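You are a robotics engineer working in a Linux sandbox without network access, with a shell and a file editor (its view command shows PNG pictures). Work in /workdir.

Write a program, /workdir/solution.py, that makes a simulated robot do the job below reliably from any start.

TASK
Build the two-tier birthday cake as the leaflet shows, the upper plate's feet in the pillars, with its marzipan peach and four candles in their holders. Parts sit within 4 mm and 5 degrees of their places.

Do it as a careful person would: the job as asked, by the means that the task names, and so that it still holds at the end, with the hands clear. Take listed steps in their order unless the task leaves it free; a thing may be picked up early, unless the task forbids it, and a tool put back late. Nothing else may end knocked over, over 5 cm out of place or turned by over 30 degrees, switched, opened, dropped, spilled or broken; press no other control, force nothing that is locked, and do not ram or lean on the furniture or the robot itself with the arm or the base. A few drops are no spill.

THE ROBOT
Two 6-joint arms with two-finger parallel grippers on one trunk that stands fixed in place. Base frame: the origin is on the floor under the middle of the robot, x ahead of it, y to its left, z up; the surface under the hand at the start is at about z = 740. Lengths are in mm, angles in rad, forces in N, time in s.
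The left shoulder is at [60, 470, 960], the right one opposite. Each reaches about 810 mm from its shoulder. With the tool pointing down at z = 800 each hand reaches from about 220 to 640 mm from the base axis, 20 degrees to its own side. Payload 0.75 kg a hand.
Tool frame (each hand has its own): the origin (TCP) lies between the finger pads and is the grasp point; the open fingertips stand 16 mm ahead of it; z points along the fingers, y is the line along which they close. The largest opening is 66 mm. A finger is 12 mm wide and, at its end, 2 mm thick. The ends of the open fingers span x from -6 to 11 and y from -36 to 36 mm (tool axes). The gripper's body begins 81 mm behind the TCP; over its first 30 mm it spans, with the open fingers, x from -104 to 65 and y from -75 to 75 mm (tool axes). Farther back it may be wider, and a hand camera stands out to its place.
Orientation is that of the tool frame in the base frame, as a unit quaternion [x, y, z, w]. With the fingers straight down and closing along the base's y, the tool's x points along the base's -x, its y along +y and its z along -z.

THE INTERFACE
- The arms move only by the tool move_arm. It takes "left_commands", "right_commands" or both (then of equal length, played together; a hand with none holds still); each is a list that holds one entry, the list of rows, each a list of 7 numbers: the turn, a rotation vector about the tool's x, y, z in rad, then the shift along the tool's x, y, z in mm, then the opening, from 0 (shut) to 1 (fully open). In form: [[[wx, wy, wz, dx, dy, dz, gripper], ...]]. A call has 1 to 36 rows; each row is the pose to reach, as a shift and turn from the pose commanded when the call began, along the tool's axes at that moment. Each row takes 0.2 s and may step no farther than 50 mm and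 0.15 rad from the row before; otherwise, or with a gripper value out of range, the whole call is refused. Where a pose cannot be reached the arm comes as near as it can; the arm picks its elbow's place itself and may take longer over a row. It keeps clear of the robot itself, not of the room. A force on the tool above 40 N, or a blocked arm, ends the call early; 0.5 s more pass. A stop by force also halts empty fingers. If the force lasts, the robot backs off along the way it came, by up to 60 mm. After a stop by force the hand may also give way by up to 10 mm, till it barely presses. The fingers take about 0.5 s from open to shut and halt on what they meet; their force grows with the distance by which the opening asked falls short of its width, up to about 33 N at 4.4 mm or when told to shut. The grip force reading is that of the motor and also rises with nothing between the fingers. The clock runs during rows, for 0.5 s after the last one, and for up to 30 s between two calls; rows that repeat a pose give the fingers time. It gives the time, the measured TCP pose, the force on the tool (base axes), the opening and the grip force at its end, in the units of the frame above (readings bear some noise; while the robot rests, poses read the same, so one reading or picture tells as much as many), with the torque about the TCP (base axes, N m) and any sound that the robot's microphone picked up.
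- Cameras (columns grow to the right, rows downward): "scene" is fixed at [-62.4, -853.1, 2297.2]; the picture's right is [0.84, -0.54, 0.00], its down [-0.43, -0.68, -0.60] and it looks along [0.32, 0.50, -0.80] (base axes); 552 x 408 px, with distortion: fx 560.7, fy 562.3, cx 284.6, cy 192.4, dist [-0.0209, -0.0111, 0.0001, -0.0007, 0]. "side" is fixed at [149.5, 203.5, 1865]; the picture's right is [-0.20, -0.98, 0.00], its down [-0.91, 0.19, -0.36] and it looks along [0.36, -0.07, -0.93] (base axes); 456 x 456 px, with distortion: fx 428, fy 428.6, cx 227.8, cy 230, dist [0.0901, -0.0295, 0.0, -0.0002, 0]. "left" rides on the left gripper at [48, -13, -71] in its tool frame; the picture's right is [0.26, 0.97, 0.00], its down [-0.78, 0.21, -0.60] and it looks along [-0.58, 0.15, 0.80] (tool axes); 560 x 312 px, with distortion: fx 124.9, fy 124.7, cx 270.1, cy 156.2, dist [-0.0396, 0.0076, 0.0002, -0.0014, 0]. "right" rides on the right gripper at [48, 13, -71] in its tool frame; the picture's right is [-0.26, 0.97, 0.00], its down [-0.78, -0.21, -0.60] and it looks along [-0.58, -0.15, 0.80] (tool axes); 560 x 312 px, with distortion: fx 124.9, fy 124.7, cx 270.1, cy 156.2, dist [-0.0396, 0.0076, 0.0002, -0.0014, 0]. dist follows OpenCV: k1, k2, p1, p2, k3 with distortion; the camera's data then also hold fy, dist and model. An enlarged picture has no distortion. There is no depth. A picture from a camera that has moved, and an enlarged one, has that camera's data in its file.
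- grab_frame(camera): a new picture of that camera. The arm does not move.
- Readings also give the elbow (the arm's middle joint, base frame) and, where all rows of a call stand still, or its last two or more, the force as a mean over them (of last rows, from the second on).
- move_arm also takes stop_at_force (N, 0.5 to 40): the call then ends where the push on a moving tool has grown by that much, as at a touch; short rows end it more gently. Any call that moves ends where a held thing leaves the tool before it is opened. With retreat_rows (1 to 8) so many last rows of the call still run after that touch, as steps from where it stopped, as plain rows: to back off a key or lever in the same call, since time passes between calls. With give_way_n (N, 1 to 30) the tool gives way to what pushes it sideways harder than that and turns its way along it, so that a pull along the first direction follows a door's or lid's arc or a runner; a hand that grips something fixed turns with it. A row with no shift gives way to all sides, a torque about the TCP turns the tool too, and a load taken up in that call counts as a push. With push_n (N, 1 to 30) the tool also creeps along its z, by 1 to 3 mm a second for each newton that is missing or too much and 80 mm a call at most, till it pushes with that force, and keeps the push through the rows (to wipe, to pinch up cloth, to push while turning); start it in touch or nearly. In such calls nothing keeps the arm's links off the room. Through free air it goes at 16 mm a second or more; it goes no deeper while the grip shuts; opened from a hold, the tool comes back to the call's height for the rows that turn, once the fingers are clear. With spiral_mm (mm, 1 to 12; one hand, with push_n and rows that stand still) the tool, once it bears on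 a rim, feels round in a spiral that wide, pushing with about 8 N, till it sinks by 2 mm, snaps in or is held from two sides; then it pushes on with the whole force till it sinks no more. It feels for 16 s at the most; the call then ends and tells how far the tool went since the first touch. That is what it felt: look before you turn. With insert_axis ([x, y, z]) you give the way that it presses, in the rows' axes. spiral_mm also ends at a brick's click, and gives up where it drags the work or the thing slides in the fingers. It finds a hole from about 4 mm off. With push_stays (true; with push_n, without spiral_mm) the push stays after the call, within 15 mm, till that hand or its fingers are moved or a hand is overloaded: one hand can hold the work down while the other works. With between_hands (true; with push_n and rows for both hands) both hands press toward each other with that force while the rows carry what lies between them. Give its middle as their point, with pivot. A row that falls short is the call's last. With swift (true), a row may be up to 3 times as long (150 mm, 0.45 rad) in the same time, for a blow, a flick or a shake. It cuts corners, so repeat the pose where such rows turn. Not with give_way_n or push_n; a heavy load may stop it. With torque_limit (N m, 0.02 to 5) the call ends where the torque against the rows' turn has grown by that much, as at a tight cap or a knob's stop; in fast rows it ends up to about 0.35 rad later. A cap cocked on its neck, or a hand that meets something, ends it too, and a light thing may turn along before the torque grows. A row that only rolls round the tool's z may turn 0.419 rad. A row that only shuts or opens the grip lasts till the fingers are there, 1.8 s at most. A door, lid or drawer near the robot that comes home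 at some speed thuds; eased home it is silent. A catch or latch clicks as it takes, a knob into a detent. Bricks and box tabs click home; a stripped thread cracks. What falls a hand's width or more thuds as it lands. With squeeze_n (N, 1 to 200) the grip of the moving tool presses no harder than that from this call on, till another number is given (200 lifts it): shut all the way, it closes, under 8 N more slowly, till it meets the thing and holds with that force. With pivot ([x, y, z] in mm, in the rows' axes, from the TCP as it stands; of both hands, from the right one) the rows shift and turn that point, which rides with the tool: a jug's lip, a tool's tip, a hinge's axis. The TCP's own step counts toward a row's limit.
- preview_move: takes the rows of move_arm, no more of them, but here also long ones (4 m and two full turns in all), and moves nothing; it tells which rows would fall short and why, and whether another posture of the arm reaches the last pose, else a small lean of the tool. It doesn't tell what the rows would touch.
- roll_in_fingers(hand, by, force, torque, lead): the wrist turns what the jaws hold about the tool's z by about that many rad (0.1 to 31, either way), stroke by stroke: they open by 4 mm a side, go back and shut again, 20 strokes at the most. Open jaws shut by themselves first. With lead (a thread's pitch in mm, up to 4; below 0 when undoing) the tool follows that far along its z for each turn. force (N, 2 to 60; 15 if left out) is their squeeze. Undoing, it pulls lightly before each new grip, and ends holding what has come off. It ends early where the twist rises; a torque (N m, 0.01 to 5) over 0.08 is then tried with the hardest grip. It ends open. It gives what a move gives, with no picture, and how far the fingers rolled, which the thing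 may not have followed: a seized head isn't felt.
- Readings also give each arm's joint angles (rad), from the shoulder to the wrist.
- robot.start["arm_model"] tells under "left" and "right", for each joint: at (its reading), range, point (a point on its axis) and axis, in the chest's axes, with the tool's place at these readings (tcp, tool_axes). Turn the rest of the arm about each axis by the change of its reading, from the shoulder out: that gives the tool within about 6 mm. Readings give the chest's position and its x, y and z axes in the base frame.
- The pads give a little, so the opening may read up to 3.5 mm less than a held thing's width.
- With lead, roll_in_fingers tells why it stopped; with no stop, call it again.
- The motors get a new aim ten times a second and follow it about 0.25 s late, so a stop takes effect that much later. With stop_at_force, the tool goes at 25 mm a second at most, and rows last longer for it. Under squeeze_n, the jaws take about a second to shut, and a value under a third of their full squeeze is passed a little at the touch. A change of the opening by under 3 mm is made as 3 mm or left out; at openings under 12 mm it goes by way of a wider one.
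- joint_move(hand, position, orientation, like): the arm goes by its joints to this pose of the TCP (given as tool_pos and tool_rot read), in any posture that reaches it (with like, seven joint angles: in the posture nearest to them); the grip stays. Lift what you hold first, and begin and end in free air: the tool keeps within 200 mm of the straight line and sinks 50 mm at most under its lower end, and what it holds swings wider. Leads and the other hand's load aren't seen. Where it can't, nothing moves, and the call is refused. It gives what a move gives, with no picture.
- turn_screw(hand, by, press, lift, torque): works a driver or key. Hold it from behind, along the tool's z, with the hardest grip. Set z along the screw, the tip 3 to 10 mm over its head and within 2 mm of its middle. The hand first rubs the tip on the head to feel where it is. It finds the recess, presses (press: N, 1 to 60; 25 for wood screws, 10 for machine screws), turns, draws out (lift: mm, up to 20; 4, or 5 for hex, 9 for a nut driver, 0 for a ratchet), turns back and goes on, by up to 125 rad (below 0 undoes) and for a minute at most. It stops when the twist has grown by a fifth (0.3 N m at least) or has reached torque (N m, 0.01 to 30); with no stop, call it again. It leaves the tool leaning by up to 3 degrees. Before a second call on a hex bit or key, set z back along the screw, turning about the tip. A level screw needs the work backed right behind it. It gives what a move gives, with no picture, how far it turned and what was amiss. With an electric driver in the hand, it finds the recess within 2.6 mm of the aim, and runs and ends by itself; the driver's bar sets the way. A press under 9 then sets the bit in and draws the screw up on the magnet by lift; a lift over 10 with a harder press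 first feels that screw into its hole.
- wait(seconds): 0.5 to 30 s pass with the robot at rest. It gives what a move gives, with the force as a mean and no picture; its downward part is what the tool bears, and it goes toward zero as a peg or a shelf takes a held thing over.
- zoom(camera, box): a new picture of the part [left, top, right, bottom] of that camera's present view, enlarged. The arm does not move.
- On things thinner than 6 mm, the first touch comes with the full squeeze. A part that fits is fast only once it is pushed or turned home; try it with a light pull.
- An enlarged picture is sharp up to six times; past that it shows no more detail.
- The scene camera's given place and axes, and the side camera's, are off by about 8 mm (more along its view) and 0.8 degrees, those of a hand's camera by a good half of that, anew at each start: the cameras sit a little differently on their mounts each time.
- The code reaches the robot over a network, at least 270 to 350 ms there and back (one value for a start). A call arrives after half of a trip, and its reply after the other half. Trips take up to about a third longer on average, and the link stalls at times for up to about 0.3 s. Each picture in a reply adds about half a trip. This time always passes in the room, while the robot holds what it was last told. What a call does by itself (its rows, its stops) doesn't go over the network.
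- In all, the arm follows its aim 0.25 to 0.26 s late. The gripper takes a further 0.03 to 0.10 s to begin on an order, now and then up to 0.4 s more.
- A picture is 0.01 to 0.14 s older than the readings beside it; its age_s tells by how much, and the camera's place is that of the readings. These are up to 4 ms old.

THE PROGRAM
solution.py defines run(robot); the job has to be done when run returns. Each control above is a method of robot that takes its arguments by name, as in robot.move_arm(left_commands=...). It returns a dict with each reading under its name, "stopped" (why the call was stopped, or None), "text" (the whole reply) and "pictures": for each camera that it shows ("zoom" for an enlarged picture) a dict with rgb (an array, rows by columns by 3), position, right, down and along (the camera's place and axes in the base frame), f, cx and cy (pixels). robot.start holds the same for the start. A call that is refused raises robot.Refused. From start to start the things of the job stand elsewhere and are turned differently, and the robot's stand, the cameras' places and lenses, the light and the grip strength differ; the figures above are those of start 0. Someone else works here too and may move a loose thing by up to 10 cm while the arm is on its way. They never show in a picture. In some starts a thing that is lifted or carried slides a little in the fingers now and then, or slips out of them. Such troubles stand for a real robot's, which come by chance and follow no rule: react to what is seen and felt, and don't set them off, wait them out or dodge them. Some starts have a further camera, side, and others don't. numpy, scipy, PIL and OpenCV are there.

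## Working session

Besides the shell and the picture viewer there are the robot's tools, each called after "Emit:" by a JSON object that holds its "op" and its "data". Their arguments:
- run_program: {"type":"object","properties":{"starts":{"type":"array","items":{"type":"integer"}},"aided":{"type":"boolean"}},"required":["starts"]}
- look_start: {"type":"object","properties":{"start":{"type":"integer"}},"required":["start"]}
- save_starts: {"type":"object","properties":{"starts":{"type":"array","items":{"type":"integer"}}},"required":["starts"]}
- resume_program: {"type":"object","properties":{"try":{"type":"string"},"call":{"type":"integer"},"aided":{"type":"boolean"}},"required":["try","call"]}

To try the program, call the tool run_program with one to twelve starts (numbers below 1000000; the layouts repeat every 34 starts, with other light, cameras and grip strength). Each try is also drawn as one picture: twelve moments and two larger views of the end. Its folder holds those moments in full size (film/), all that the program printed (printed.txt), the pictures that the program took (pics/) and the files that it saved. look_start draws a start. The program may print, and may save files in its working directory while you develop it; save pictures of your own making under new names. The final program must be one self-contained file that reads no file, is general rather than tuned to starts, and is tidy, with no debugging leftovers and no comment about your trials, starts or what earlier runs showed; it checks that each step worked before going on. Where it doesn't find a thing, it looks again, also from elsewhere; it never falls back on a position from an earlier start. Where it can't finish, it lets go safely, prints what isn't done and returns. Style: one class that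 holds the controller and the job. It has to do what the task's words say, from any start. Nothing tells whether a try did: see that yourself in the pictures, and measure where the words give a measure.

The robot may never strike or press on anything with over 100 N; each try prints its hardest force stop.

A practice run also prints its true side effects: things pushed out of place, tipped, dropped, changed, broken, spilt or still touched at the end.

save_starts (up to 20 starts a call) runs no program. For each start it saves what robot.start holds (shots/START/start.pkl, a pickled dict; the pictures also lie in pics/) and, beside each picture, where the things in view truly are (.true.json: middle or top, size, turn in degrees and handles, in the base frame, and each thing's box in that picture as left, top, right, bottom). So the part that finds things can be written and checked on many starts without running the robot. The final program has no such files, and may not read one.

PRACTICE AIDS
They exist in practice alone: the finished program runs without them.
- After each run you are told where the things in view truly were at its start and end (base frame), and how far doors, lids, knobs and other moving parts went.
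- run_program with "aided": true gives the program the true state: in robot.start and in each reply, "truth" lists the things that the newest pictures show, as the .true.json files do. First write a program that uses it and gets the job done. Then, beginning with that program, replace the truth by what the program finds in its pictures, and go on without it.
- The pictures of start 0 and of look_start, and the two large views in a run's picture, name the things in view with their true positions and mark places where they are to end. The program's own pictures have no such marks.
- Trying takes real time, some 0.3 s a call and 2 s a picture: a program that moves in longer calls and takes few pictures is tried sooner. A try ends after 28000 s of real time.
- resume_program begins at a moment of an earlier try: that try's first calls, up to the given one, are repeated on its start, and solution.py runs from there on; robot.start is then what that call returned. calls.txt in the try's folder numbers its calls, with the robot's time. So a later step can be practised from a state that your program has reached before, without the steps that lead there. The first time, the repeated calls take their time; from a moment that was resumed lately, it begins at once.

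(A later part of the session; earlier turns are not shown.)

```bash
cd /workdir && ls && wc -l src/*.py cake.py && cat src/50_survey.py
```

```text
__pycache__
base.py
build.py
cake.py
cal1.py
cal2.pkl
cal2.py
cal3.py
cal4.py
dev.py
e1.py
e2.py
e3.py
e4.py
e5.py
ed.py
final_049.py
fits.py
kin.py
lg.sh
mk.py
mont.py
off.py
p1.txt
p2.txt
pics
plan.py
pv.py
runs
shots
show.py
sim.py
solution.py
src
src_040
src_041
src_043
src_046
src_051
src_053
start0
summ.py
summ.txt
t1.py
t2.py
t3.py
t4.py
t5.py
t6.py
t7.py
t_plate.py
t_plate2.py
truth.py
v.png
v1.png
   228 src/10_geometry.py
   136 src/20_vision.py
   127 src/25_outline.py
   140 src/30_solids.py
   131 src/35_things.py
   212 src/40_motion.py
   329 src/50_survey.py
   309 src/60_parts.py
   169 src/70_plate.py
    62 src/80_job.py
  1843 cake.py
  3686 total
    # ------------------------------------------------------------ finding things

    def sweep(self):
        """Yields views of the whole table from the hands' cameras, from new places each time."""
        for arm in self.arms.values():
            self.park(self.other(arm))
            for x, y in ((380, 400), (620, 400), (620, 130), (380, 130)):
                point = np.array([x, -arm.side * y, TABLE])
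                self.vantage(arm, point, 100, (300, 400), (0.95, 1.5))
                yield self.look(arm.name, point, 190)

    def spot(self, name, shape, views, top, headings=(0.0,)):
        """Where on the table the outline of a thing agrees best with the views."""
        x, y, heading = grid(np.arange(280, 860, 14.0), np.arange(-550, 620, 14.0), headings)
        frames = pose(turn(2, heading), np.c_[x, y, np.full(len(x), top)])
        for solid in self.solids("table", "unknown", "riser", name, *self.parts):
            frames = frames[distance_from(solid, frames[:, :3, 3] * [1, 1, 0] + (TABLE + 46) * UP) > 10]
        shares = np.zeros(len(frames))
        for view in views:
            seen = np.flatnonzero(in_picture(view, project(view, frames[:, :3, 3])))
            for batch in (seen[k:k + 500] for k in range(0, len(seen), 500)):
                shares[batch] += agreement(shape[::len(shape) // 40 | 1], view, frames[batch], 12.0).clip(0) ** 2
        frames, broods = frames[np.argsort(-shares)], [self.places[name]] if name in self.places else []
        for _ in range(3):
            near = norm((frames - frames[0])[:, :3, 3]) < 160
            frames, broods = frames[~near], broods + [frames[near][:30]]
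        fits = np.array([fit_outline(shape, views, brood, [10, 10, 0, 0, 0, 0.1], finest=2.0)[0] for brood in broods])
        shares = np.mean([[agreement(shape, view, fits, width) for view in views] for width in (2.0, 7.0)], axis=0)
        return fits[np.sum(shares ** 5, axis=0).argmax()]

    def find_cake(self, name):
        """Looks for a cake with one camera after the other, till its pattern of holes is seen."""
        fixed = (self.look(camera, np.array([530.0, 200.0, TABLE]), 450)
                 for camera in self.lenses if camera not in self.arms)
        for view in itertools.chain(fixed, self.sweep(), self.sweep()):
            guess = self.spot(name, OUTLINES[name], [view], HOLES[name].top)
            seen = sight(self.look(view.camera, guess[:3, 3], HOLES[name].size + 25), name, guess, slack=0.12)
            if seen:
                self.places[name] = seen.pose
                return
        raise RuntimeError(f"the {name} is nowhere to be seen")

    def calibrate(self):
        """Learns the errors of both arms from many views of the cakes' holes."""
        sightings = []
        for arm in self.arms.values():
            self.park(self.other(arm))
            names = ["large cake"] * 11
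            if arm is self.nearest_arm(self.places["small cake"][:3, 3]):
                names += ["small cake"] * 4
            used = [self.joints(arm)]

            def sameness(q, lines, lengths):
                return -norm((q[:, None] - used) * [3, 3, 2, 0.7, 1, 0.5]).min(axis=1).clip(0, 1.5)

            for name in names:
                known = sum(seen.view.camera == arm.name and seen.name == name for seen in sightings)
                guess, size = self.places[name], HOLES[name].size
                self.vantage(arm, guess[:3, 3], size, (170 if known else 260, 340), (0.6, 1.5), sameness)
                used.append(self.joints(arm))
                view = self.look(arm.name, guess[:3, 3], size + (10 if known > 2 else 30 if known else 70))
                seen = sight(view, name, guess, slack=0.08 if known > 2 else 0.22)
                if seen:
                    sightings.append(seen)
                    if known < 3:
                        self.adjust(sightings)
            if sum(seen.view.camera == arm.name for seen in sightings) < 7:
                raise RuntimeError(f"the {arm.name} camera saw the cakes too seldom")
        if self.adjust(sightings) > 1.5:
            raise RuntimeError("the views of the cakes do not agree")

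    def adjust(self, sightings):
        """Fits the errors of the arms and the places of the cakes to sightings of holes. Returns the misfit."""
        arms, names = list(self.arms.values()), sorted({seen.name for seen in sightings})
        spreads = [ARM_SPREAD] * 2 + [np.array([100.0, 100.0, 1.0])] * len(names)
        cuts, spread = np.cumsum([len(part) for part in spreads])[:-1], np.concatenate(spreads)

        def unpack(x):
            values = np.split(x * spread, cuts)
            return values[:2], {name: nudged(self.places[name], np.r_[value[:2], 0, 0, 0, value[2]])
                                for name, value in zip(names, values[2:])}

        def misfit(x):
            values, places = unpack(x)
            misses = [x]
            for arm, errors in zip(arms, values):
                own = [seen for seen in sightings if seen.view.camera == arm.name]
                frames = self.camera_pose(arm.name, np.reshape([seen.view.joints for seen in own], (-1, 6)), errors)
                for seen, frame in zip(own, frames):
                    holes = outward(places[seen.name], HOLES[seen.name].points[seen.index])
                    miss = (project(seen.view, holes, frame) - seen.pixels).ravel()
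                    miss /= 0.3 + 0.15 * scale_at(seen.view, seen.pose[:3, 3])
                    misses.append(miss / (1 + np.mean(miss ** 2) / 4) ** 0.25)
            return np.concatenate(misses)

        first = np.concatenate([arm.errors for arm in arms] + [np.zeros(3 * len(names))])
        result = least_squares(misfit, first / spread, method="lm", ftol=1e-5)
        values, places = unpack(result.x)
        self.places.update(places)
        for arm, errors in zip(arms, values):
            arm.errors = errors
        return np.sqrt(np.mean(result.fun[len(spread):] ** 2))

    def survey(self):
        """Calibrates the arms and finds out what stands on the table."""
        for arm in self.arms.values():
            self.park(arm)
        for name in HOLES:
            self.find_cake(name)
        self.calibrate()
        self.places["room"] = pose(np.eye(3), self.places["large cake"][:3, 3])
        self.places["riser"] = self.places["small cake"]
        self.take_stock()

    def take_stock(self):
        """Looks over the table for the leaflet, the blocks and every part whose place is not known."""
        views = list(self.sweep())
        self.places["leaflet"] = self.spot("leaflet", OUTLINES["leaflet"], views, TABLE, np.linspace(-0.6, 0.6, 13))
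        for name in BLOCKS:
            views += self.find_block(name, views)
        self.places.pop("unknown", None)
        self.study_loose_parts()
        for kind in PARTS:
            self.search(kind, views)

    def find_block(self, name, views):
        """Finds a block with the parts that have not been taken from it. Returns close views of it."""
        block = BLOCKS[name]
        left = [part for part in self.of_kind(block.kind) if part.slot is not None]
        shape = np.vstack([OUTLINES[name]] + [standing(block.kind, block.places[part.slot]) for part in left])
        guess = self.spot(name, shape, views, block.top, HEADINGS[::2])
        views = next(self.close_views(guess[:3, 3], 100))
        frame, shares = fit_outline(shape, views, guess, [8, 8, 0, 0, 0, 0.05], finest=1.0)
        if shares.max() > 0.35:
            self.places[name] = turned_like(frame, self.places.get(name, frame), block.period)
            for part in left:
                part.sure = "unknown" in self.places or (part.sure and part.pose is not None)
                part.pose = self.in_block(part)
        elif left:
            raise RuntimeError(f"the {name} was not found")
        return views

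    def in_block(self, part):
        """The pose of a part in the block that it comes in."""
        name = part.kind + " block"
        return self.places[name] @ pose(np.eye(3), BLOCKS[name].places[part.slot])

    def of_kind(self, kind):
        return [part for part in self.parts if part.kind == kind]

    def close_views(self, point, size):
        """Yields two, three and four close views of a point, which may be moved meanwhile, each from another side."""
        carrier, views = self.carrier(), []
        arm = self.other(carrier) if carrier else self.nearest_arm(point)

        def sameness(q, lines, lengths):
            return lengths / 250 + sum(2 * np.clip(1 - angle_between(lines, point - view.pose[:3, 3]), 0, 1)
                                       for view in views)

        self.park(self.other(arm))
        for _ in range(4):
            self.vantage(arm, point, size, (100 + size, 280 + size), (0.5, 1.45 if len(views) < 2 else 1.0), sameness)
            views.append(self.look(arm.name, point, size + 10))
            if len(views) > 1:
                yield views

    def blots(self, kind, views):
        """Yields the places where the views show something of a part's colour and size, the likeliest first."""
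        model, cell = PARTS[kind], 2.5
        x, y = np.meshgrid(np.arange(200, 850, cell), self.places["room"][1, 3] + np.arange(-680, 590, cell))
        points = np.dstack([x, y, np.full(x.shape, TABLE)])
        for solid in self.solids("table", "stand", "room", "leaflet", *self.parts):
            over = distance_from(solid, points * [1, 1, 0] + solid.pose[2, 3] * UP) < 0
            points[over, 2] = points[over, 2].clip(solid.pose[2, 3] + solid.half[-1])
        points += model.rest[1] * UP
        body, around = (cv2.getStructuringElement(cv2.MORPH_ELLIPSE, (int(size / cell) | 1,) * 2)
                        for size in (model.girth, 45))
        found = []
        for view in views:
            image = np.nan_to_num(tint(model.paint, colours_at(view, points)), nan=20.0).clip(0)
            image = cv2.morphologyEx(cv2.morphologyEx(image, cv2.MORPH_TOPHAT, around), cv2.MORPH_OPEN, body)
            image = cv2.GaussianBlur(np.where(image < 8, image, 0), (0, 0), model.girth / cell / 2)
            peaks = (image == ndimage.maximum_filter(image, 7)) & (image > 0.25)
            found += zip(image[peaks], points[peaks], itertools.repeat(view))
        for _, point, view in sorted(found, key=lambda blot: -blot[0]):
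            if distance_to(self.solids(), np.linspace(point, view.pose[:3, 3], 150)).min() > 2.5:
                yield point

    def search(self, kind, views):
        """Finds the missing parts of a kind, by a close look at whatever resembles them in the views."""
        tried = []
        for point in self.blots(kind, views):
            missing = [part for part in self.of_kind(kind) if part.pose is None]
            if not missing or len(tried) >= 8:
                return
            if all(norm(point - old) > 15 for old in tried):
                tried.append(point)
                missing[0].pose, missing[0].sure = pose(np.eye(3), point - PARTS[kind].middle * UP), False
                self.study(missing[0])

    def match(self, part, views, guess, shift, tilt, covers=()):
        """Fits the outline of a part, as far as it does not stick in something, near a guessed pose."""
        shape, model = OUTLINES[part.kind], PARTS[part.kind]
        room = distance_to([*covers, *self.solids("table", part)], outward(guess, shape[:, :3]))
        shown = room > -np.maximum(shape[:, 3] / 2, 1.5)
        shape = shape[shown] if shown.mean() > 0.3 else shape
        middle, both = model.middle * UP, views[0].camera != views[-1].camera

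        def doubt(frames):
            return 0.02 * norm((inward(guess, outward(frames, middle)) - middle) / [3, 3, 6]) ** 2

        fit = fit_outline(shape, views, guess, [shift] * 3 + [tilt] * 3, model.middle, 1.0 if both else 0.5,
                          keep_range=len(views) == 1, doubt=doubt)
        return triangulate(shape, views, fit[0], model.ends, model.middle) if both else fit

    def guesses(self, part, views):
        """Poses of a part, turned every way, about the places near it where the views agree on its colour."""
        model = PARTS[part.kind]
        points = middle_of(part) + self.random.normal(size=(30000, 3)) * [18, 18, 12]
        values = np.array([np.nan_to_num(tint(model.paint, colours_at(view, points))) for view in views])
        values = np.sort(values - np.median(values, axis=1, keepdims=True).clip(0), axis=0)[-2].clip(0.02, 1.5)
        values *= distance_to(self.solids(part), points) > 0.6 * model.girth
        middles = self.random.choice(points, 1500, p=values ** 4 / np.sum(values ** 4))
        leanings = np.repeat([[1, 1, 1], [1, 1, 0.05], [1, 1, 9]], [600, 700, 200], axis=0)
        axes = unit(self.random.normal(size=(1500, 3)) * leanings)
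        if model.slender:
            axes[:, 2] = np.abs(axes[:, 2])
        return pose(upright(axes), middles - model.middle * axes)

    def study(self, part):
        """Finds out exactly how a part lies. One that is not there counts as missing."""
        model, shape, point = PARTS[part.kind], OUTLINES[part.kind], middle_of(part)
        others = [hull for other in self.of_kind(part.kind)
                  if other is not part and other.pose is not None and other.sure for hull in hulls(other)]
        for views in self.close_views(point, 20 + np.ptp(model.ends) / 2):
            views = [blanked(view, others) for view in views]
            fresh = fit_outline(shape, views, self.guesses(part, views), [3] * 3 + [0.2] * 3, model.middle)[0]
            frame, shares = max((self.match(part, views, guess, 3.0, 0.2) for guess in (part.pose, fresh)),
                                key=lambda fit: fit[1].sum())
            ball_only = part.kind == "peach" and shares.max() < 0.6 and len(views) < 4
            if np.sort(shares)[-2] > (0.5 if model.paint == WHITE else 0.56 - 0.06 * len(views)) and not ball_only:
                self.settle(part, frame)
                return
            if shares.max() < 0.25:
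                break
            point[:] = outward(frame, model.middle * UP)
        part.pose = part.seat = None

    def study_loose_parts(self):
        for part in self.parts:
            if part.pose is not None and not part.sure:
                self.study(part)

    def settle(self, part, frame, slack=5.0):
        """Notes where a part was seen, and the seat that it rests in, if any."""
        model = PARTS[part.kind]
        part.pose, part.sure, part.seat = frame, True, None
        if part.slot is not None and norm((frame - self.in_block(part))[:3, 3]) > 12:
            part.slot = None
        leaning = model.slender and angle_between(frame[:3, 2], UP) > 0.075
        for index in self.free_seats(part.kind):
            miss = middle_of(part) - outward(self.seat(part.kind, index), model.middle * UP)
            if norm(miss[:2]) < slack and -4 < miss[2] < 2.8 and not leaning:
                part.seat = index

    def confirm(self, part, index, views):
        """Checks by the views, or else by closer ones, where a part is that should be in a seat."""
        frame, shares = self.match(part, views, self.seat(part.kind, index), 1.5, 0.0)
        self.settle(part, frame, 2.5)
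        if shares.max() < 0.3 or part.seat is None:
            self.study(part)

    def seated_on(self, name):
        return [part for part in self.parts if part.seat is not None and PARTS[part.kind].cake == name]

    def cake_outline(self, name):
        """A cake's empty holes and what stands in the others."""
        model, seated = HOLES[name], self.seated_on(name)
        places = np.reshape([PARTS[part.kind].seats[part.seat] for part in seated], (-1, 3))
        shape = [standing(part.kind, place) for part, place in zip(seated, places)]
        shape += [rim(DARK, hole, model.radius, 20) for hole in model.points if np.all(norm(places - hole) > 10)]
        return np.vstack(shape)

    def track(self, name, views, shift=0.0):
        """Follows a cake that may have turned, and slid a little more or less than the shift."""
        old, shape = self.places[name], self.cake_outline(name)
        if name == "small cake":
            shape = np.vstack([shape, OUTLINES["plate"]])
        turns = pose(turn(2, np.linspace(-0.75, 0.75, 21)), np.zeros(3))
        new, shares = fit_outline(shape, views, shifted(old, shift) @ turns, [4, 4, 3 * (len(views) > 1), 0, 0, 0.04])
        if shares.mean() < 0.3:
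            raise RuntimeError(f"the {name} is not where it was")
        self.move_cake(name, turned_like(new, old, np.pi / 2))

    def move_cake(self, name, new):
        """Notes a new pose of a cake and of all that goes with it."""
        old = self.places[name]
        change, shift = new @ np.linalg.inv(old), (new - old)[:3, 3]
        names = list(HOLES) if self.stacked() else [name]
        if name == "small cake" and self.on_riser() and norm(shift) > 22:
            names.append("riser")
        for moved in names:
            own = change if moved == name == "small cake" else shifted(change, -shift * UP)
            self.places[moved] = own @ self.places[moved]
            for part in self.seated_on(moved):
                part.pose = own @ part.pose

    def inspect(self, name):
        """Looks again where a cake stands and whether its parts are in their seats. A candle vouches for its holder."""
        old = self.places[name]
        views = next(self.close_views(old[:3, 3], 80))
        try:
            self.track(name, views)
        except RuntimeError:
            place = self.spot(name, OUTLINES[name], next(self.close_views(old[:3, 3], 150)), old[2, 3])[:3, 3]
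            views = next(self.close_views(place, 120))
            self.track(name, views, place - old[:3, 3])
        for part in reversed(self.seated_on(name)):
            if part.kind != "holder" or part.seat in self.free_seats("candle"):
                self.confirm(part, part.seat, views)
        for part in self.parts:
            for index in self.free_seats(part.kind) if PARTS[part.kind].cake == name else ():
                seat = self.seat(part.kind, index)
                if part.pose is None and not self.carrier():
                    frame, shares = self.match(part, views, seat, 1.5, 0.0)
                    if shares.mean() > 0.45:
                        self.settle(part, frame)
                elif part.pose is not None and part.seat is None and norm((part.pose - seat)[:3, 3]) < 12:
                    self.confirm(part, index, views)
```

```bash
cd /workdir && cat src/60_parts.py
```

```text
    # ------------------------------------------------------------ planning

    def seat(self, kind, index):
        """The pose in which a part rests in one of its seats."""
        model = PARTS[kind]
        return pose(np.eye(3), outward(self.places[model.cake], model.seats[index]))

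    def free_seats(self, kind):
        """The empty seats for a kind of part, those first that the others would be in the way of."""
        free = set(range(len(PARTS[kind].seats))) - {part.seat for part in self.of_kind(kind)}
        shoulder = self.nearest_arm(self.places["large cake"][:3, 3]).shoulder
        return sorted(free, key=lambda index: -norm(self.seat(kind, index)[:3, 3] - shoulder))

    def holds_for(self, kind, index):
        """All ways for an arm to hold a part, each rated by how well it serves at the seat."""
        model = PARTS[kind]
        frame, ways = shifted(self.seat(kind, index), model.drop * UP), []
        for arm, grip in itertools.product(self.arms.values(), model.grips):
            way = grasps(*grip)
            scores = rate(arm, frame @ way.tools, way.width, model.spare, self.solids("table"))[0]
            way.arm, way.at_seat = arm, scores.max(axis=1)
            ways.append(way)
        return ways

    def best_take(self, part, frame, ways, enough):
        """The best way to take a part that lies like that. Its worth is over 2 if it also serves at the seat."""
        best = Record(worth=-np.inf, part=part)
        floor = min(TABLE - 2.5, outward(frame, PARTS[part.kind].middle * UP)[2] - 4.5)
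        for way in ways:
            scores, postures = rate(way.arm, frame @ way.tools, way.width, SPARE, self.solids("table", part), floor)
            use = np.where(way.at_seat >= enough, 2.5 + way.at_seat + way.liking, way.for_table)
            worth = np.where(scores >= 0, scores + use[:, None], -np.inf)
            choice = np.unravel_index(worth.argmax(), worth.shape)
            if worth[choice] > best.worth:
                best = Record(worth=worth[choice], part=part, arm=way.arm, width=way.width, bite=way.bite,
                              tool=way.tools[choice], postures=postures[choice])
        return best

    def best_put(self, arm, frame):
        """How well the arm can bring its load to a pose, turned about its axis at will, and in which postures."""
        tools = frame @ pose(turn(2, HEADINGS), np.zeros(3)) @ np.linalg.inv(arm.load.pose)
        scores, postures = rate(arm, tools, arm.load.width, PARTS[arm.load.kind].spare, self.solids("table"))
        return scores.max(), postures[scores.argmax()]

    def pushes(self, arm, part):
        """Yields straight pushes to different places, those first that have most room and end most in the open."""
        count, draw, girth = 12000, self.random.uniform, PARTS[part.kind].girth
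        solids, beads, middle = self.solids("table", part), beads_of(body_of(part)), middle_of(part)
        axes = attitude(bearing(middle - arm.shoulder) + draw(-2, 2, count), draw(0.5, 1.5, count), draw(0, 6.3, count))
        tools = pose(axes, middle - axes @ [PAD_MIDDLE, 0, FINGERTIP])
        handy = rate(arm, tools, 0, 0, solids, lift=0)[0] >= 0
        ways, lengths = ring(1.0, count), draw(18, 65, (count, 1))
        room = distance_to(solids, beads[:, :3] + np.linspace(0, lengths * ways, 7)[:, :, None]) - beads[:, 3]
        free = np.all(room > room[0].clip(max=0) - 1 - 4 * (beads[:, 3] < girth), axis=(0, 2))
        if not (handy.any() and free.any()):
            return
        tools, chosen = self.random.choice(tools[handy], count), self.random.choice(np.flatnonzero(free), count)
        ways, lengths = ways[chosen], lengths[chosen]
        overhang = np.sum(-tools[:, :3, 2] * ways, axis=1, keepdims=True).clip(0)
        tools = shifted(tools, girth * draw(-0.4, 0.3 + overhang) * UP)
        starts = shifted(tools, -(girth + draw(3, 22, lengths.shape)) * ways)
        ends = shifted(tools, (lengths - girth) * ways)
        stages = (starts, self.solids("table")), ((starts + ends) / 2, solids), (ends, solids)
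        scores, postures = zip(*(rate(arm, stage, 0, 0, near, TABLE - 1, 0) for stage, near in stages))
        openness = distance_to(solids, middle + lengths * ways + 10 * UP).clip(0, 35)
        worth = np.min(scores, axis=0) + openness / 20 + 0.4 * np.abs(np.sum(tools[:, :3, 1] * ways, axis=1))
        worth[(np.min(scores, axis=0) < 0) | (np.ptp(postures, axis=0).max(axis=(1, 2)) > 0.9)] = -np.inf
        while worth.max() > -np.inf:
            best = worth.argmax()
            yield Record(worth=worth[best], arm=arm, behind=postures[0][best, BEHIND], start=starts[best],
                         end=ends[best], shift=lengths[best] * ways[best])
            worth[norm(lengths * ways - lengths[best] * ways[best]) < 12] = -np.inf

    # ------------------------------------------------------------ handling parts

    def fill(self, kind):
        """Seats all parts of a kind. One that can't be taken as its seat needs it is first laid down another way."""
        relays, block = 0, kind + " block"
        if block in BLOCKS and not self.carrier() and any(part.slot is not None for part in self.of_kind(kind)):
            self.find_block(block, next(self.close_views(self.places[block][:3, 3], 150)))
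        while self.still_to_seat(kind):
            index = self.free_seats(kind)[0]
            ways = self.holds_for(kind, index)
            enough = max(way.at_seat.max(initial=0) for way in ways) * 0.75 ** (relays + 1)
            arm = self.carrier() or self.fetch(kind, ways, enough)
            score, postures = self.best_put(arm, shifted(self.seat(kind, index), PARTS[kind].drop * UP))
            relays = 0 if score >= 0.6 * enough else relays + 1
            if relays > 5:
                raise RuntimeError(f"no hand can bring a {kind} to its seat")
            if relays:
                self.lay_down(arm, ways, enough)
            else:
                self.insert(arm, index, postures)

    def still_to_seat(self, kind):
        """Whether a seat is empty, once all parts that may have moved have been looked for."""
        if not self.carrier():
            self.study_loose_parts()
            if any(part.pose is None for part in self.of_kind(kind)):
                self.take_stock()
        return bool(self.free_seats(kind))

    def fetch(self, kind, ways, enough):
        """Picks up a loose part of a kind: one on the cake, else the handiest. Returns the arm that holds it."""
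        def urgency(take):
            return take.worth + 9 * (norm(inward(self.places["large cake"], middle_of(take.part))[:2]) < 95)

        for _ in range(5):
            take = max((self.best_take(part, part.pose, ways, enough) for part in self.of_kind(kind)
                        if part.pose is not None and part.seat is None), key=urgency, default=None)
            if take is None:
                raise RuntimeError(f"a {kind} is missing")
            if take.worth > -np.inf and take.part.misses < 2:
                self.pick(take)
                return take.arm
            self.shove(take.part, ways)
        raise RuntimeError(f"no {kind} is within reach")

    def shove(self, part, ways):
        """Pushes a part that can't be taken where it lies to where it can, with the shut fingertips."""
        def gain(push):
            return push.worth + max(self.best_take(part, shifted(part.pose, push.shift), ways, np.inf).worth, -2)

        part.misses = 0
        pushes = [push for arm in self.arms.values() for push in itertools.islice(self.pushes(arm, part), 12)]
        if not pushes:
            raise RuntimeError(f"no hand can get at the {part.kind}")
        push = max(pushes, key=gain)
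        arm = push.arm
        self.park(self.other(arm))
        self.grip(arm, 0, GENTLE)
        self.travel(arm, push.behind)
        arm.way_out, part.sure = self.tool(arm), False
        self.glide(arm, push.start, within=1.2)
        self.glide(arm, push.end, stride=6)
        part.pose, arm.way_out = shifted(part.pose, push.shift), backed(push.end, STANDOFF)
        self.withdraw(arm)
        self.grip(arm, WIDEST)
        self.study(part)

    def pick(self, take):
        arm, part, model = take.arm, take.part, PARTS[take.part.kind]
        self.park(self.other(arm))
        self.grip(arm, take.width + SPARE)
        self.travel(arm, take.postures[BEHIND])
        part.sure = False
        view = self.look(arm.name, middle_of(part), 20 + np.ptp(model.ends) / 5)
        frame, shares = self.match(part, [view], part.pose, 3.0, 0.0)
        if shares[0] < 0.24 or norm((frame - part.pose)[:3, 3]) > (7 if shares[0] > 0.45 else 4):
            raise RuntimeError(f"the {part.kind} does not lie as it did")
        part.pose, goal, arm.way_out = frame, frame @ take.tool, self.tool(arm)
        part.misses += 1
        too_low = min(TABLE + 0.3, middle_of(part)[2] - 2.5) - outward(goal, finger_points(arm.opening))[:, 2].min()
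        self.glide(arm, shifted(goal, max(too_low, 0) * UP), within=0.9)
        self.grip(arm, 0, model.force)
        if not -4 < self.gap(arm) - take.width < 3:
            raise RuntimeError(f"the {arm.name} hand missed the {part.kind}")
        tool = self.tool(arm)
        arm.load = Record(kind=part.kind, part=part, width=take.width, bite=take.bite, tries=0,
                          pose=shifted(np.linalg.inv(take.tool), inward(tool, goal[:3, 3]) * [1, 0, 1]))
        part.pose, part.seat, part.slot, part.misses = None, None, None, 0
        arm.way_out = shifted(tool, LIFT * UP)
        self.withdraw(arm)

    def withdraw(self, arm):
        """Leaves a narrow place by the way that was noted on coming there."""
        goal, arm.way_out = arm.way_out, None
        self.glide(arm, goal)

    def release(self, arm, *spares):
        """Lets go of a part, opening by so much in turn, and draws the fingers back from it."""
        load, tool = arm.load, self.tool(arm)
        load.part.pose, load.part.sure, arm.load = tool @ load.pose, False, None
        for spare in spares:
            self.grip(arm, load.width + spare)
        arm.way_out = backed(tool, STANDOFF)
        self.withdraw(arm)

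    def lay_down(self, arm, ways=(), enough=0.0):
        """Lays the load on a free spot of the table, if possible so that it can be taken from there to its seat."""
        load, model = arm.load, PARTS[arm.load.kind]
        tilt = np.clip(model.rest[0], *(np.arccos(-load.pose[2, 2]) + np.array([-0.65, 0.65])))
        height = TABLE + max(model.rest[1], load.bite, *(2 + (model.middle - np.array(model.ends)) * np.cos(tilt))) + 1
        spots = np.c_[self.random.uniform([250, -350], [600, 450], (400, 2)), np.full(400, height)]
        room = distance_to(self.solids("table"), spots)
        spots = spots[np.argsort(np.abs(spots[:, 1]) / 10 - room.clip(0, 60 + np.ptp(model.ends) / 2))[:40]]
        options = []
        for spot, heading in zip(spots, 2.4 * np.arange(len(spots))):
            axes = turn(2, heading) @ turn(1, tilt)
            frame = pose(axes, spot - model.middle * axes[:, 2])
            score, postures = self.best_put(arm, frame)
            if score >= 0:
                options.append((score / 2 + max(self.best_take(load.part, frame, ways, enough).worth, 0), postures))
            if sum(worth > 4 for worth, _ in options) >= 2:
                break
        if not options:
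            raise RuntimeError(f"there is no place to lay the {load.kind} down")
        postures = max(options, key=lambda option: option[0])[1]
        self.park(self.other(arm))
        self.travel(arm, postures[ABOVE])
        arm.way_out = self.tool(arm)
        self.glide(arm, tool_pose(arm, postures[THERE]), within=1.5)
        self.glide(arm, shifted(self.tool(arm), -4 * UP), learn=False)
        self.relax(arm)
        self.release(arm, 3, 20)

    def watch(self, arm, postures, point, size, slopes):
        """Brings the other hand's camera to where it sees the arm at work at a point, from the side."""
        own = self.camera_pose(arm.name, postures[THERE])[:3, 3]
        others = self.neighbour(self.other(arm))
        others += [solid for q in postures for solid in arm_solids(arm, q, self.gap(arm))]

        def sameness(q, lines, lengths):
            return lengths / 200 + 1.5 * np.cos(bearing(lines) - bearing(point - own)) ** 2

        self.grip(self.other(arm), WIDEST)
        self.vantage(self.other(arm), point, size, (100 + size, 400 + size), slopes, sameness, others)

    def both_views(self, point, margin, trims=(0.0, 0.0)):
        """A view from each hand, its camera's place corrected by its trim."""
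        views = [self.look(name, point, margin) for name in self.arms]
        for view, trim in zip(views, trims):
            view.pose = shifted(view.pose, trim)
        return views

    def sight_seat(self, kind, index):
        """Sees with both cameras where a seat is. Returns the trims with which they agree on it."""
        name, place = PARTS[kind].cake, PARTS[kind].seats[index]
        cake, shape = self.places[name], self.cake_outline(name)
        shape = np.repeat(shape, np.where(norm((shape[:, :3] - place)[:, :2]) < 10, 2, 1), axis=0)
        seat, views = outward(cake, place), self.both_views(cake[:3, 3], HOLES[name].size)
        frames, shares = zip(*(fit_outline(shape, [view], cake, [3, 3, 2, 0, 0, 0.015]) for view in views))
        axes, shares = np.array([sight_axes(view, seat) for view in views]), np.ravel(shares)
        misses, weights = np.einsum("vij,vj->vi", axes, outward(np.array(frames), place) - seat), np.array([1.0, 0.3])
        if shares.max() < 0.25:
            raise RuntimeError(f"the {name} is not where it was")
        for least in (0.25, shares.max()):
            axes[shares < least] = 0
            terms = (axes * weights[:, None] * [1, 1, 0]).reshape(4, 3)
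            slide = np.linalg.solve(terms.T @ terms + 0.02 * np.eye(3), terms.T @ (misses * weights).ravel())
            trims = np.einsum("vij,vi->vj", axes, axes @ slide - misses)
            if norm(trims).max() < 3:
                break
        self.move_cake(name, shifted(cake, slide))
        return trims

    def sight_load(self, arm, trims, play):
        """Sees a held part with both cameras. Returns its pose, that in the hand, and how plain each view shows it."""
        load, model = arm.load, PARTS[arm.load.kind]
        self.relax(arm)
        point = outward(self.tool(arm) @ load.pose, (np.mean(model.ends) - 3) * UP)
        views = self.both_views(point, np.ptp(model.ends) / 2 + 12, trims)
        tool = tool_pose(arm, next(view.joints for view in views if view.camera == arm.name))
        covers = placed(tool, [ball(12.5, 8.0)]) if model.slender else []
        frame, shares = self.match(load.part, views, tool @ load.pose, play, 0.05 * play, covers)
        return frame, np.linalg.inv(tool) @ frame, shares

    def over_seat(self, arm, index, height):
        """The tool pose that holds the load upright at a height over a seat."""
        frame, place = self.tool(arm) @ arm.load.pose, self.seat(arm.load.kind, index)[:3, 3]
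        return pose(swing(frame[:3, 2], UP) @ frame[:3, :3], place + height * UP) @ np.linalg.inv(arm.load.pose)

    def line_up(self, arm, index, trims):
        """Brings the tip of the load close over the mouth of a seat."""
        load, model = arm.load, PARTS[arm.load.kind]
        for _ in range(3):
            self.glide(arm, self.over_seat(arm, index, model.depth + 15))
            believed = load.pose
            _, held, shares = self.sight_load(arm, trims, 2.0 + 2.0 * load.tries)
            if shares.min() < 0.12 or shares.mean() < 0.22:
                raise RuntimeError(f"the {load.kind} can't be made out in the hand")
            load.pose = held
            if angle_between(held[:3, 2], believed[:3, 2]) > 0.45:
                load.tries = TRIES
                raise RuntimeError(f"the {load.kind} sits askew in the hand")
            if norm(outward(held - believed, model.ends[0] * UP)) < 2:
                break
        for height in (11, 7, 3.5):
            self.glide(arm, self.over_seat(arm, index, model.depth + height))

    def insert(self, arm, index, postures):
        """Puts the load into a seat, guided by both cameras."""
        load, part, model = arm.load, arm.load.part, PARTS[arm.load.kind]
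        load.tries += 1
        if distance_to(self.solids(), outward(self.seat(load.kind, index), (model.middle + 8) * UP)) < 5:
            raise RuntimeError(f"something lies in the {load.kind}'s seat")
        self.park(self.other(arm))
        self.travel(arm, postures[ABOVE])
        arm.way_out = self.tool(arm)
        self.glide(arm, self.over_seat(arm, index, max(model.depth + 15, 60 - model.middle)))
        self.relax(arm)
        self.watch(arm, postures, self.seat(load.kind, index)[:3, 3] + 20 * UP, HOLES[model.cake].size, (0.45, 0.8))
        trims = self.sight_seat(load.kind, index)
        seat = self.seat(load.kind, index)[:3, 3]
        self.line_up(arm, index, trims)
        for height in np.unique(np.maximum(model.depth - np.array([3, 6, 10, 18, 26]), model.drop))[::-1]:
            self.glide(arm, self.over_seat(arm, index, height), learn=False)
            if (self.tool(arm) @ load.pose)[2, 3] > seat[2] + height + 5.5:
                break
        point = (model.ends[0] if model.slender else model.middle) * UP
        seen, felt = (outward(frame, point) - seat - point
                      for frame in (self.sight_load(arm, trims, 2.5)[0], self.tool(arm) @ load.pose))
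        if (felt if model.slender else seen)[2] > model.depth - 3.5 or norm(seen[:2]) > 1.5 + load.tries:
            raise RuntimeError(f"the {load.kind} does not go into its seat")
        self.release(arm, model.spare)
        self.confirm(part, index, self.both_views(seat + model.middle * UP, np.ptp(model.ends) / 2 + 8, trims))
        if part.seat != index:
            raise RuntimeError(f"the {part.kind} is not home in its seat")
```

```bash
cd /workdir && cat src/70_plate.py src/80_job.py
```

```text
    # ------------------------------------------------------------ the upper tier

    def on_pillars(self):
        """The pose of the small cake when its feet are in the pillars."""
        tops = [outward(part.pose, PARTS["pillar"].ends[1] * UP) for part in self.of_kind("pillar")]
        return pose(self.places["large cake"][:3, :3], np.mean(tops, axis=0) + (TIER - 1) * UP)

    def stacked(self):
        if self.free_seats("pillar"):
            return False
        miss = difference(self.on_pillars(), self.places["small cake"])
        return norm(miss[:2]) < 4 and abs(miss[2]) < 2.5 and abs(wrap(miss[5], np.pi / 2)) < 0.07

    def on_riser(self):
        return self.places["small cake"][2, 3] < HOLES["small cake"].top + 20

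    def stack(self):
        """Sets the plate on the pillars. Its rim can't be pinched without harm to the cake, so one finger goes under
        it, between two feet, and the other rests lightly on the cake."""
        if self.carrier():
            self.lower_plate(self.carrier())
        elif self.on_riser():
            self.inspect("large cake")
        for _ in range(5):
            self.inspect("small cake")
            if self.stacked() or self.free_seats("pillar"):
                break
            arm = self.nearest_arm(self.places["small cake"][:3, 3])
            way = self.plate_way(arm)
            if way.twist:
                self.turn_plate(arm, way)
            else:
                self.lift_plate(arm, way)
                self.lower_plate(arm)
        if not self.stacked():
            raise RuntimeError("the plate does not rest in the pillars")

    def plate_way(self, arm):
        """The best side from which to take the plate, and the twist that first gets its feet out of the way."""
        cake, goal = self.places["small cake"], self.on_pillars()
        solids = self.solids("table", "small cake", "riser", *self.of_kind("pillar"))

        def worth(sides, hand, stages):
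            q = posture(arm, sides[:, None] @ np.array([under_plate(hand, *stage) for stage in stages]), -1)
            easy = ease(arm, q).min(axis=1)
            room = clearance(arm, np.nan_to_num(q).reshape(-1, 6), solids, WIDEST).reshape(len(q), -1).min(axis=1)
            return np.where((easy > 0) & (room > -6), np.minimum(room / 15, 1) + np.minimum(easy, 0.3), -np.inf)

        sides, ways = pose(turn(2, np.radians(np.arange(-150, 150, 2.0))), cake[:3, 3]), []
        stages = [OVER_RIM, AT_RIM, (54, -7, 8, WIDEST), (31, -7, 8, WIDEST), (31, 160, 0, CLASP)]
        for hand in (1, -1):
            rated = {way: worth(shifted(sides, -26 * way * sides[:, :3, 1]), hand, stages) for way in (-1, 0, 1)}
            for k, side in enumerate(sides):
                askew = wrap(bearing(side[:3, 0]) - bearing(cake[:3, 0]) + 0.05 * hand, np.pi / 2)
                twist = askew if abs(askew) > 0.34 else 0.0
                at_start = min(rated[0][k], rated[np.sign(twist)][k]) - (0.9 if twist else 4 * askew ** 2)
                if at_start > -np.inf and (self.on_riser() or not twist):
                    ends = goal @ pose(turn(2, askew - twist - 0.05 * hand + np.arange(4) * np.pi / 2), np.zeros(3))
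                    at_ends = worth(ends, hand, [(40, 0, 0, CLASP), (90, 0, 0, CLASP), (15, 75, 0, CLASP)])
                    ways += [Record(hand=hand, side=side, twist=twist, end=end, worth=at_start + at_end)
                             for end, at_end in zip(ends, at_ends) if at_end > -np.inf]
        if not ways:
            raise RuntimeError("there is no room to take the plate")
        return max(ways, key=lambda way: way.worth)

    def come_to_plate(self, arm, side, hand):
        self.grip(arm, WIDEST, GENTLE)
        self.travel(arm, posture(arm, side @ under_plate(hand, *OVER_RIM), -1))
        arm.way_out = side @ under_plate(hand, *AT_RIM)
        self.glide(arm, arm.way_out, within=1.2)

    def turn_plate(self, arm, way):
        """Turns the plate on its riser by pushing a foot aside with the lower finger."""
        aside = -np.sign(way.twist) * way.side[:3, 1]
        first, last = (shifted(way.side, aside * by) for by in (60 * np.sin(np.pi / 4 - abs(way.twist)) - 23, 26))
        self.come_to_plate(arm, first, way.hand)
        for side, reach in ((first, 37), (last, 37), (shifted(last, -10 * aside), 37)):
            self.glide(arm, side @ under_plate(way.hand, reach, -7, 9, WIDEST))
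        arm.way_out = side @ under_plate(way.hand, *AT_RIM)
        self.withdraw(arm)

    def clasp_plate(self, arm, side, hand, reach):
        """Slides the lower finger under the plate and shuts the hand till the upper one bears on the cake."""
        self.glide(arm, side @ under_plate(hand, reach + 1, -7, 8, arm.opening), within=1.2)
        for height, opening in ((-5, 56), (-3, 50)):
            self.glide(arm, side @ under_plate(hand, reach, height, 6.5, arm.opening), learn=False)
            self.relax(arm)
            self.grip(arm, opening, GENTLE)
        self.grip(arm, CLASP, GENTLE)

    def sight_plate(self, camera, guess, spread):
        """The pose of the small cake as its plate shows it."""
        view = self.look(camera, outward(guess, -TIER * UP), 85)
        frame, shares = fit_outline(OUTLINES["plate"], [view], guess, spread, -TIER)
        if shares[0] < 0.15:
            raise RuntimeError("the plate is not where it should be")
        return frame

    def lift_plate(self, arm, way):
        """Lifts the plate higher than the pillars. Where the riser keeps the finger from the plate's middle, the plate
        is first drawn part way off it."""
        cake, side, hand = self.places["small cake"], way.side, way.hand
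        self.come_to_plate(arm, side, hand)
        for _ in range(4):
            reach = max(14, 31 - inward(side, self.places["riser"][:3, 3])[0] if self.on_riser() else 0)
            self.clasp_plate(arm, side, hand, reach)
            if reach < 18:
                break
            self.places["small cake"] = shifted(cake, (14 - reach) * side[:3, 0])
            for farther in np.linspace(0, reach - 8, 4)[1:]:
                self.glide(arm, side @ under_plate(hand, reach + farther, 2, 7, CLASP), learn=False)
            self.relax(arm)
            self.grip(arm, 62, GENTLE)
            cake = self.sight_plate(arm.name, self.places["small cake"], [4, 4, 0.2, 0, 0, 0.02])
            self.places["small cake"], side = cake, pose(side[:3, :3], cake[:3, 3])
        else:
            raise RuntimeError("the plate does not follow the fingers")
        held = np.linalg.inv(side @ under_plate(hand, reach + 2, 1.5, 0, CLASP)) @ cake
        stages = (-2, 5), (8, 3), (12, 1), (20, 0), (way.end[2, 3] + 75 - cake[2, 3], 0)
        trail = [side @ under_plate(hand, reach, height, slope, CLASP) for height, slope in stages]
        arm.load, arm.way_out = Record(kind="small cake", pose=held, width=CLASP, tries=0, trail=trail,
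                                       bias=arm.bias.copy(), end=way.end @ np.linalg.inv(side) @ cake), None
        for tool in trail[1:]:
            self.glide(arm, tool, stride=50)

    def return_plate(self, arm):
        """Takes the plate back the way it came."""
        self.park(self.other(arm))
        for tool in reversed(arm.load.trail):
            self.glide(arm, tool, stride=50, learn=False)
        self.leave_plate(arm)

    def leave_plate(self, arm):
        """Lets go of the plate without springing up under it, and draws the fingers back."""
        tool, arm.bias, arm.load = self.tool(arm), arm.load.bias, None
        arm.way_out = backed(tool, 75)
        self.relax(arm)
        self.grip(arm, 62, GENTLE)
        self.glide(arm, tool, within=1.5)
        self.withdraw(arm)

    def lower_plate(self, arm):
        """Brings the feet down into the pillars, guided by the other hand's camera, and takes the fingers away."""
        load, watcher, top = arm.load, self.other(arm).name, self.places["large cake"][:3, 3]

        def over_pillars(height):
            return shifted(turned_like(self.on_pillars(), load.end, np.pi / 2), height * UP) @ np.linalg.inv(load.pose)

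        load.tries += 1
        tool = self.tool(arm)
        tools = [backed(over_pillars(height), back) for back in (0, 75) for height in (0, 35)]
        tools += [nudged(tool, part * difference(over_pillars(74), tool)) for part in (0.5, 0.75, 1)]
        self.watch(arm, posture(arm, np.array(tools), -1), top + 78 * UP, 75, (0.6, 0.9))
        plate = hulls(Record(kind=load.kind, pose=tool @ load.pose))
        self.track("large cake", [blanked(self.look(watcher, top + 25 * UP, 80), plate)])
        self.glide(arm, over_pillars(74), stride=60)
        arm.way_out = self.tool(arm)
        self.glide(arm, over_pillars(35), stride=25)
        for height, play in ((17, 4.0), (12, 2.0)):
            self.relax(arm)
            tool = self.tool(arm)
            frame = self.sight_plate(watcher, tool @ load.pose, play * np.repeat([1, 0.02], 3))
            load.pose = np.linalg.inv(tool) @ frame
            self.glide(arm, over_pillars(height), within=0.7)
        for height in (7, 3, -1.5):
            self.glide(arm, over_pillars(height), learn=False)
        self.places["small cake"] = over_pillars(0) @ load.pose
        self.leave_plate(arm)

    # ------------------------------------------------------------ the job

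    def back_off(self):
        """Takes both hands out of narrow places, with what they still hold."""
        for arm in self.arms.values():
            self.relax(arm)
            if arm.load and not self.holds(arm):
                arm.load = None
            if not arm.load and arm.opening < WIDEST:
                self.grip(arm, min(self.gap(arm) + SPARE, WIDEST))
            if arm.way_out is not None:
                self.withdraw(arm)

    def let_go(self):
        arm = self.carrier()
        if arm:
            (self.lay_down if arm.load.kind in PARTS else self.return_plate)(arm)

    def undone(self):
        """The things that are not all in place yet, in the leaflet's order."""
        return [kind for kind in STEPS if (self.free_seats(kind) if kind in PARTS else not self.stacked())]

    def work(self):
        """Sees how far the cake has got, does the steps that are left and checks the result."""
        self.back_off()
        if "unknown" in self.places:
            self.survey()
        else:
            self.inspect("large cake" if self.on_riser() else "small cake")
        arm = self.carrier()
        if arm and (arm.load.tries >= TRIES or arm.load.kind != self.undone()[0]):
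            self.let_go()
        for kind in self.undone():
            if kind in PARTS:
                self.fill(kind)
            else:
                self.stack()
        self.inspect("small cake")

    def build(self):
        for _ in range(30):
            if self.attempt(self.work) and not self.undone():
                break
        self.attempt(self.back_off)
        self.attempt(self.let_go)
        for arm in self.arms.values():
            self.attempt(self.park, arm)
        print(f"Not in place: {', '.join(self.undone())}." if self.undone() else "The cake is built.")

    def attempt(self, step, *arguments):
        """Runs a step and tells whether it went through."""
        try:
            step(*arguments)
        except (RuntimeError, ValueError, self.robot.Refused) as setback:
            print(f"Setback: {setback}.")
            return False
        return True


def run(robot):
    CakeBuilder(robot).build()
```

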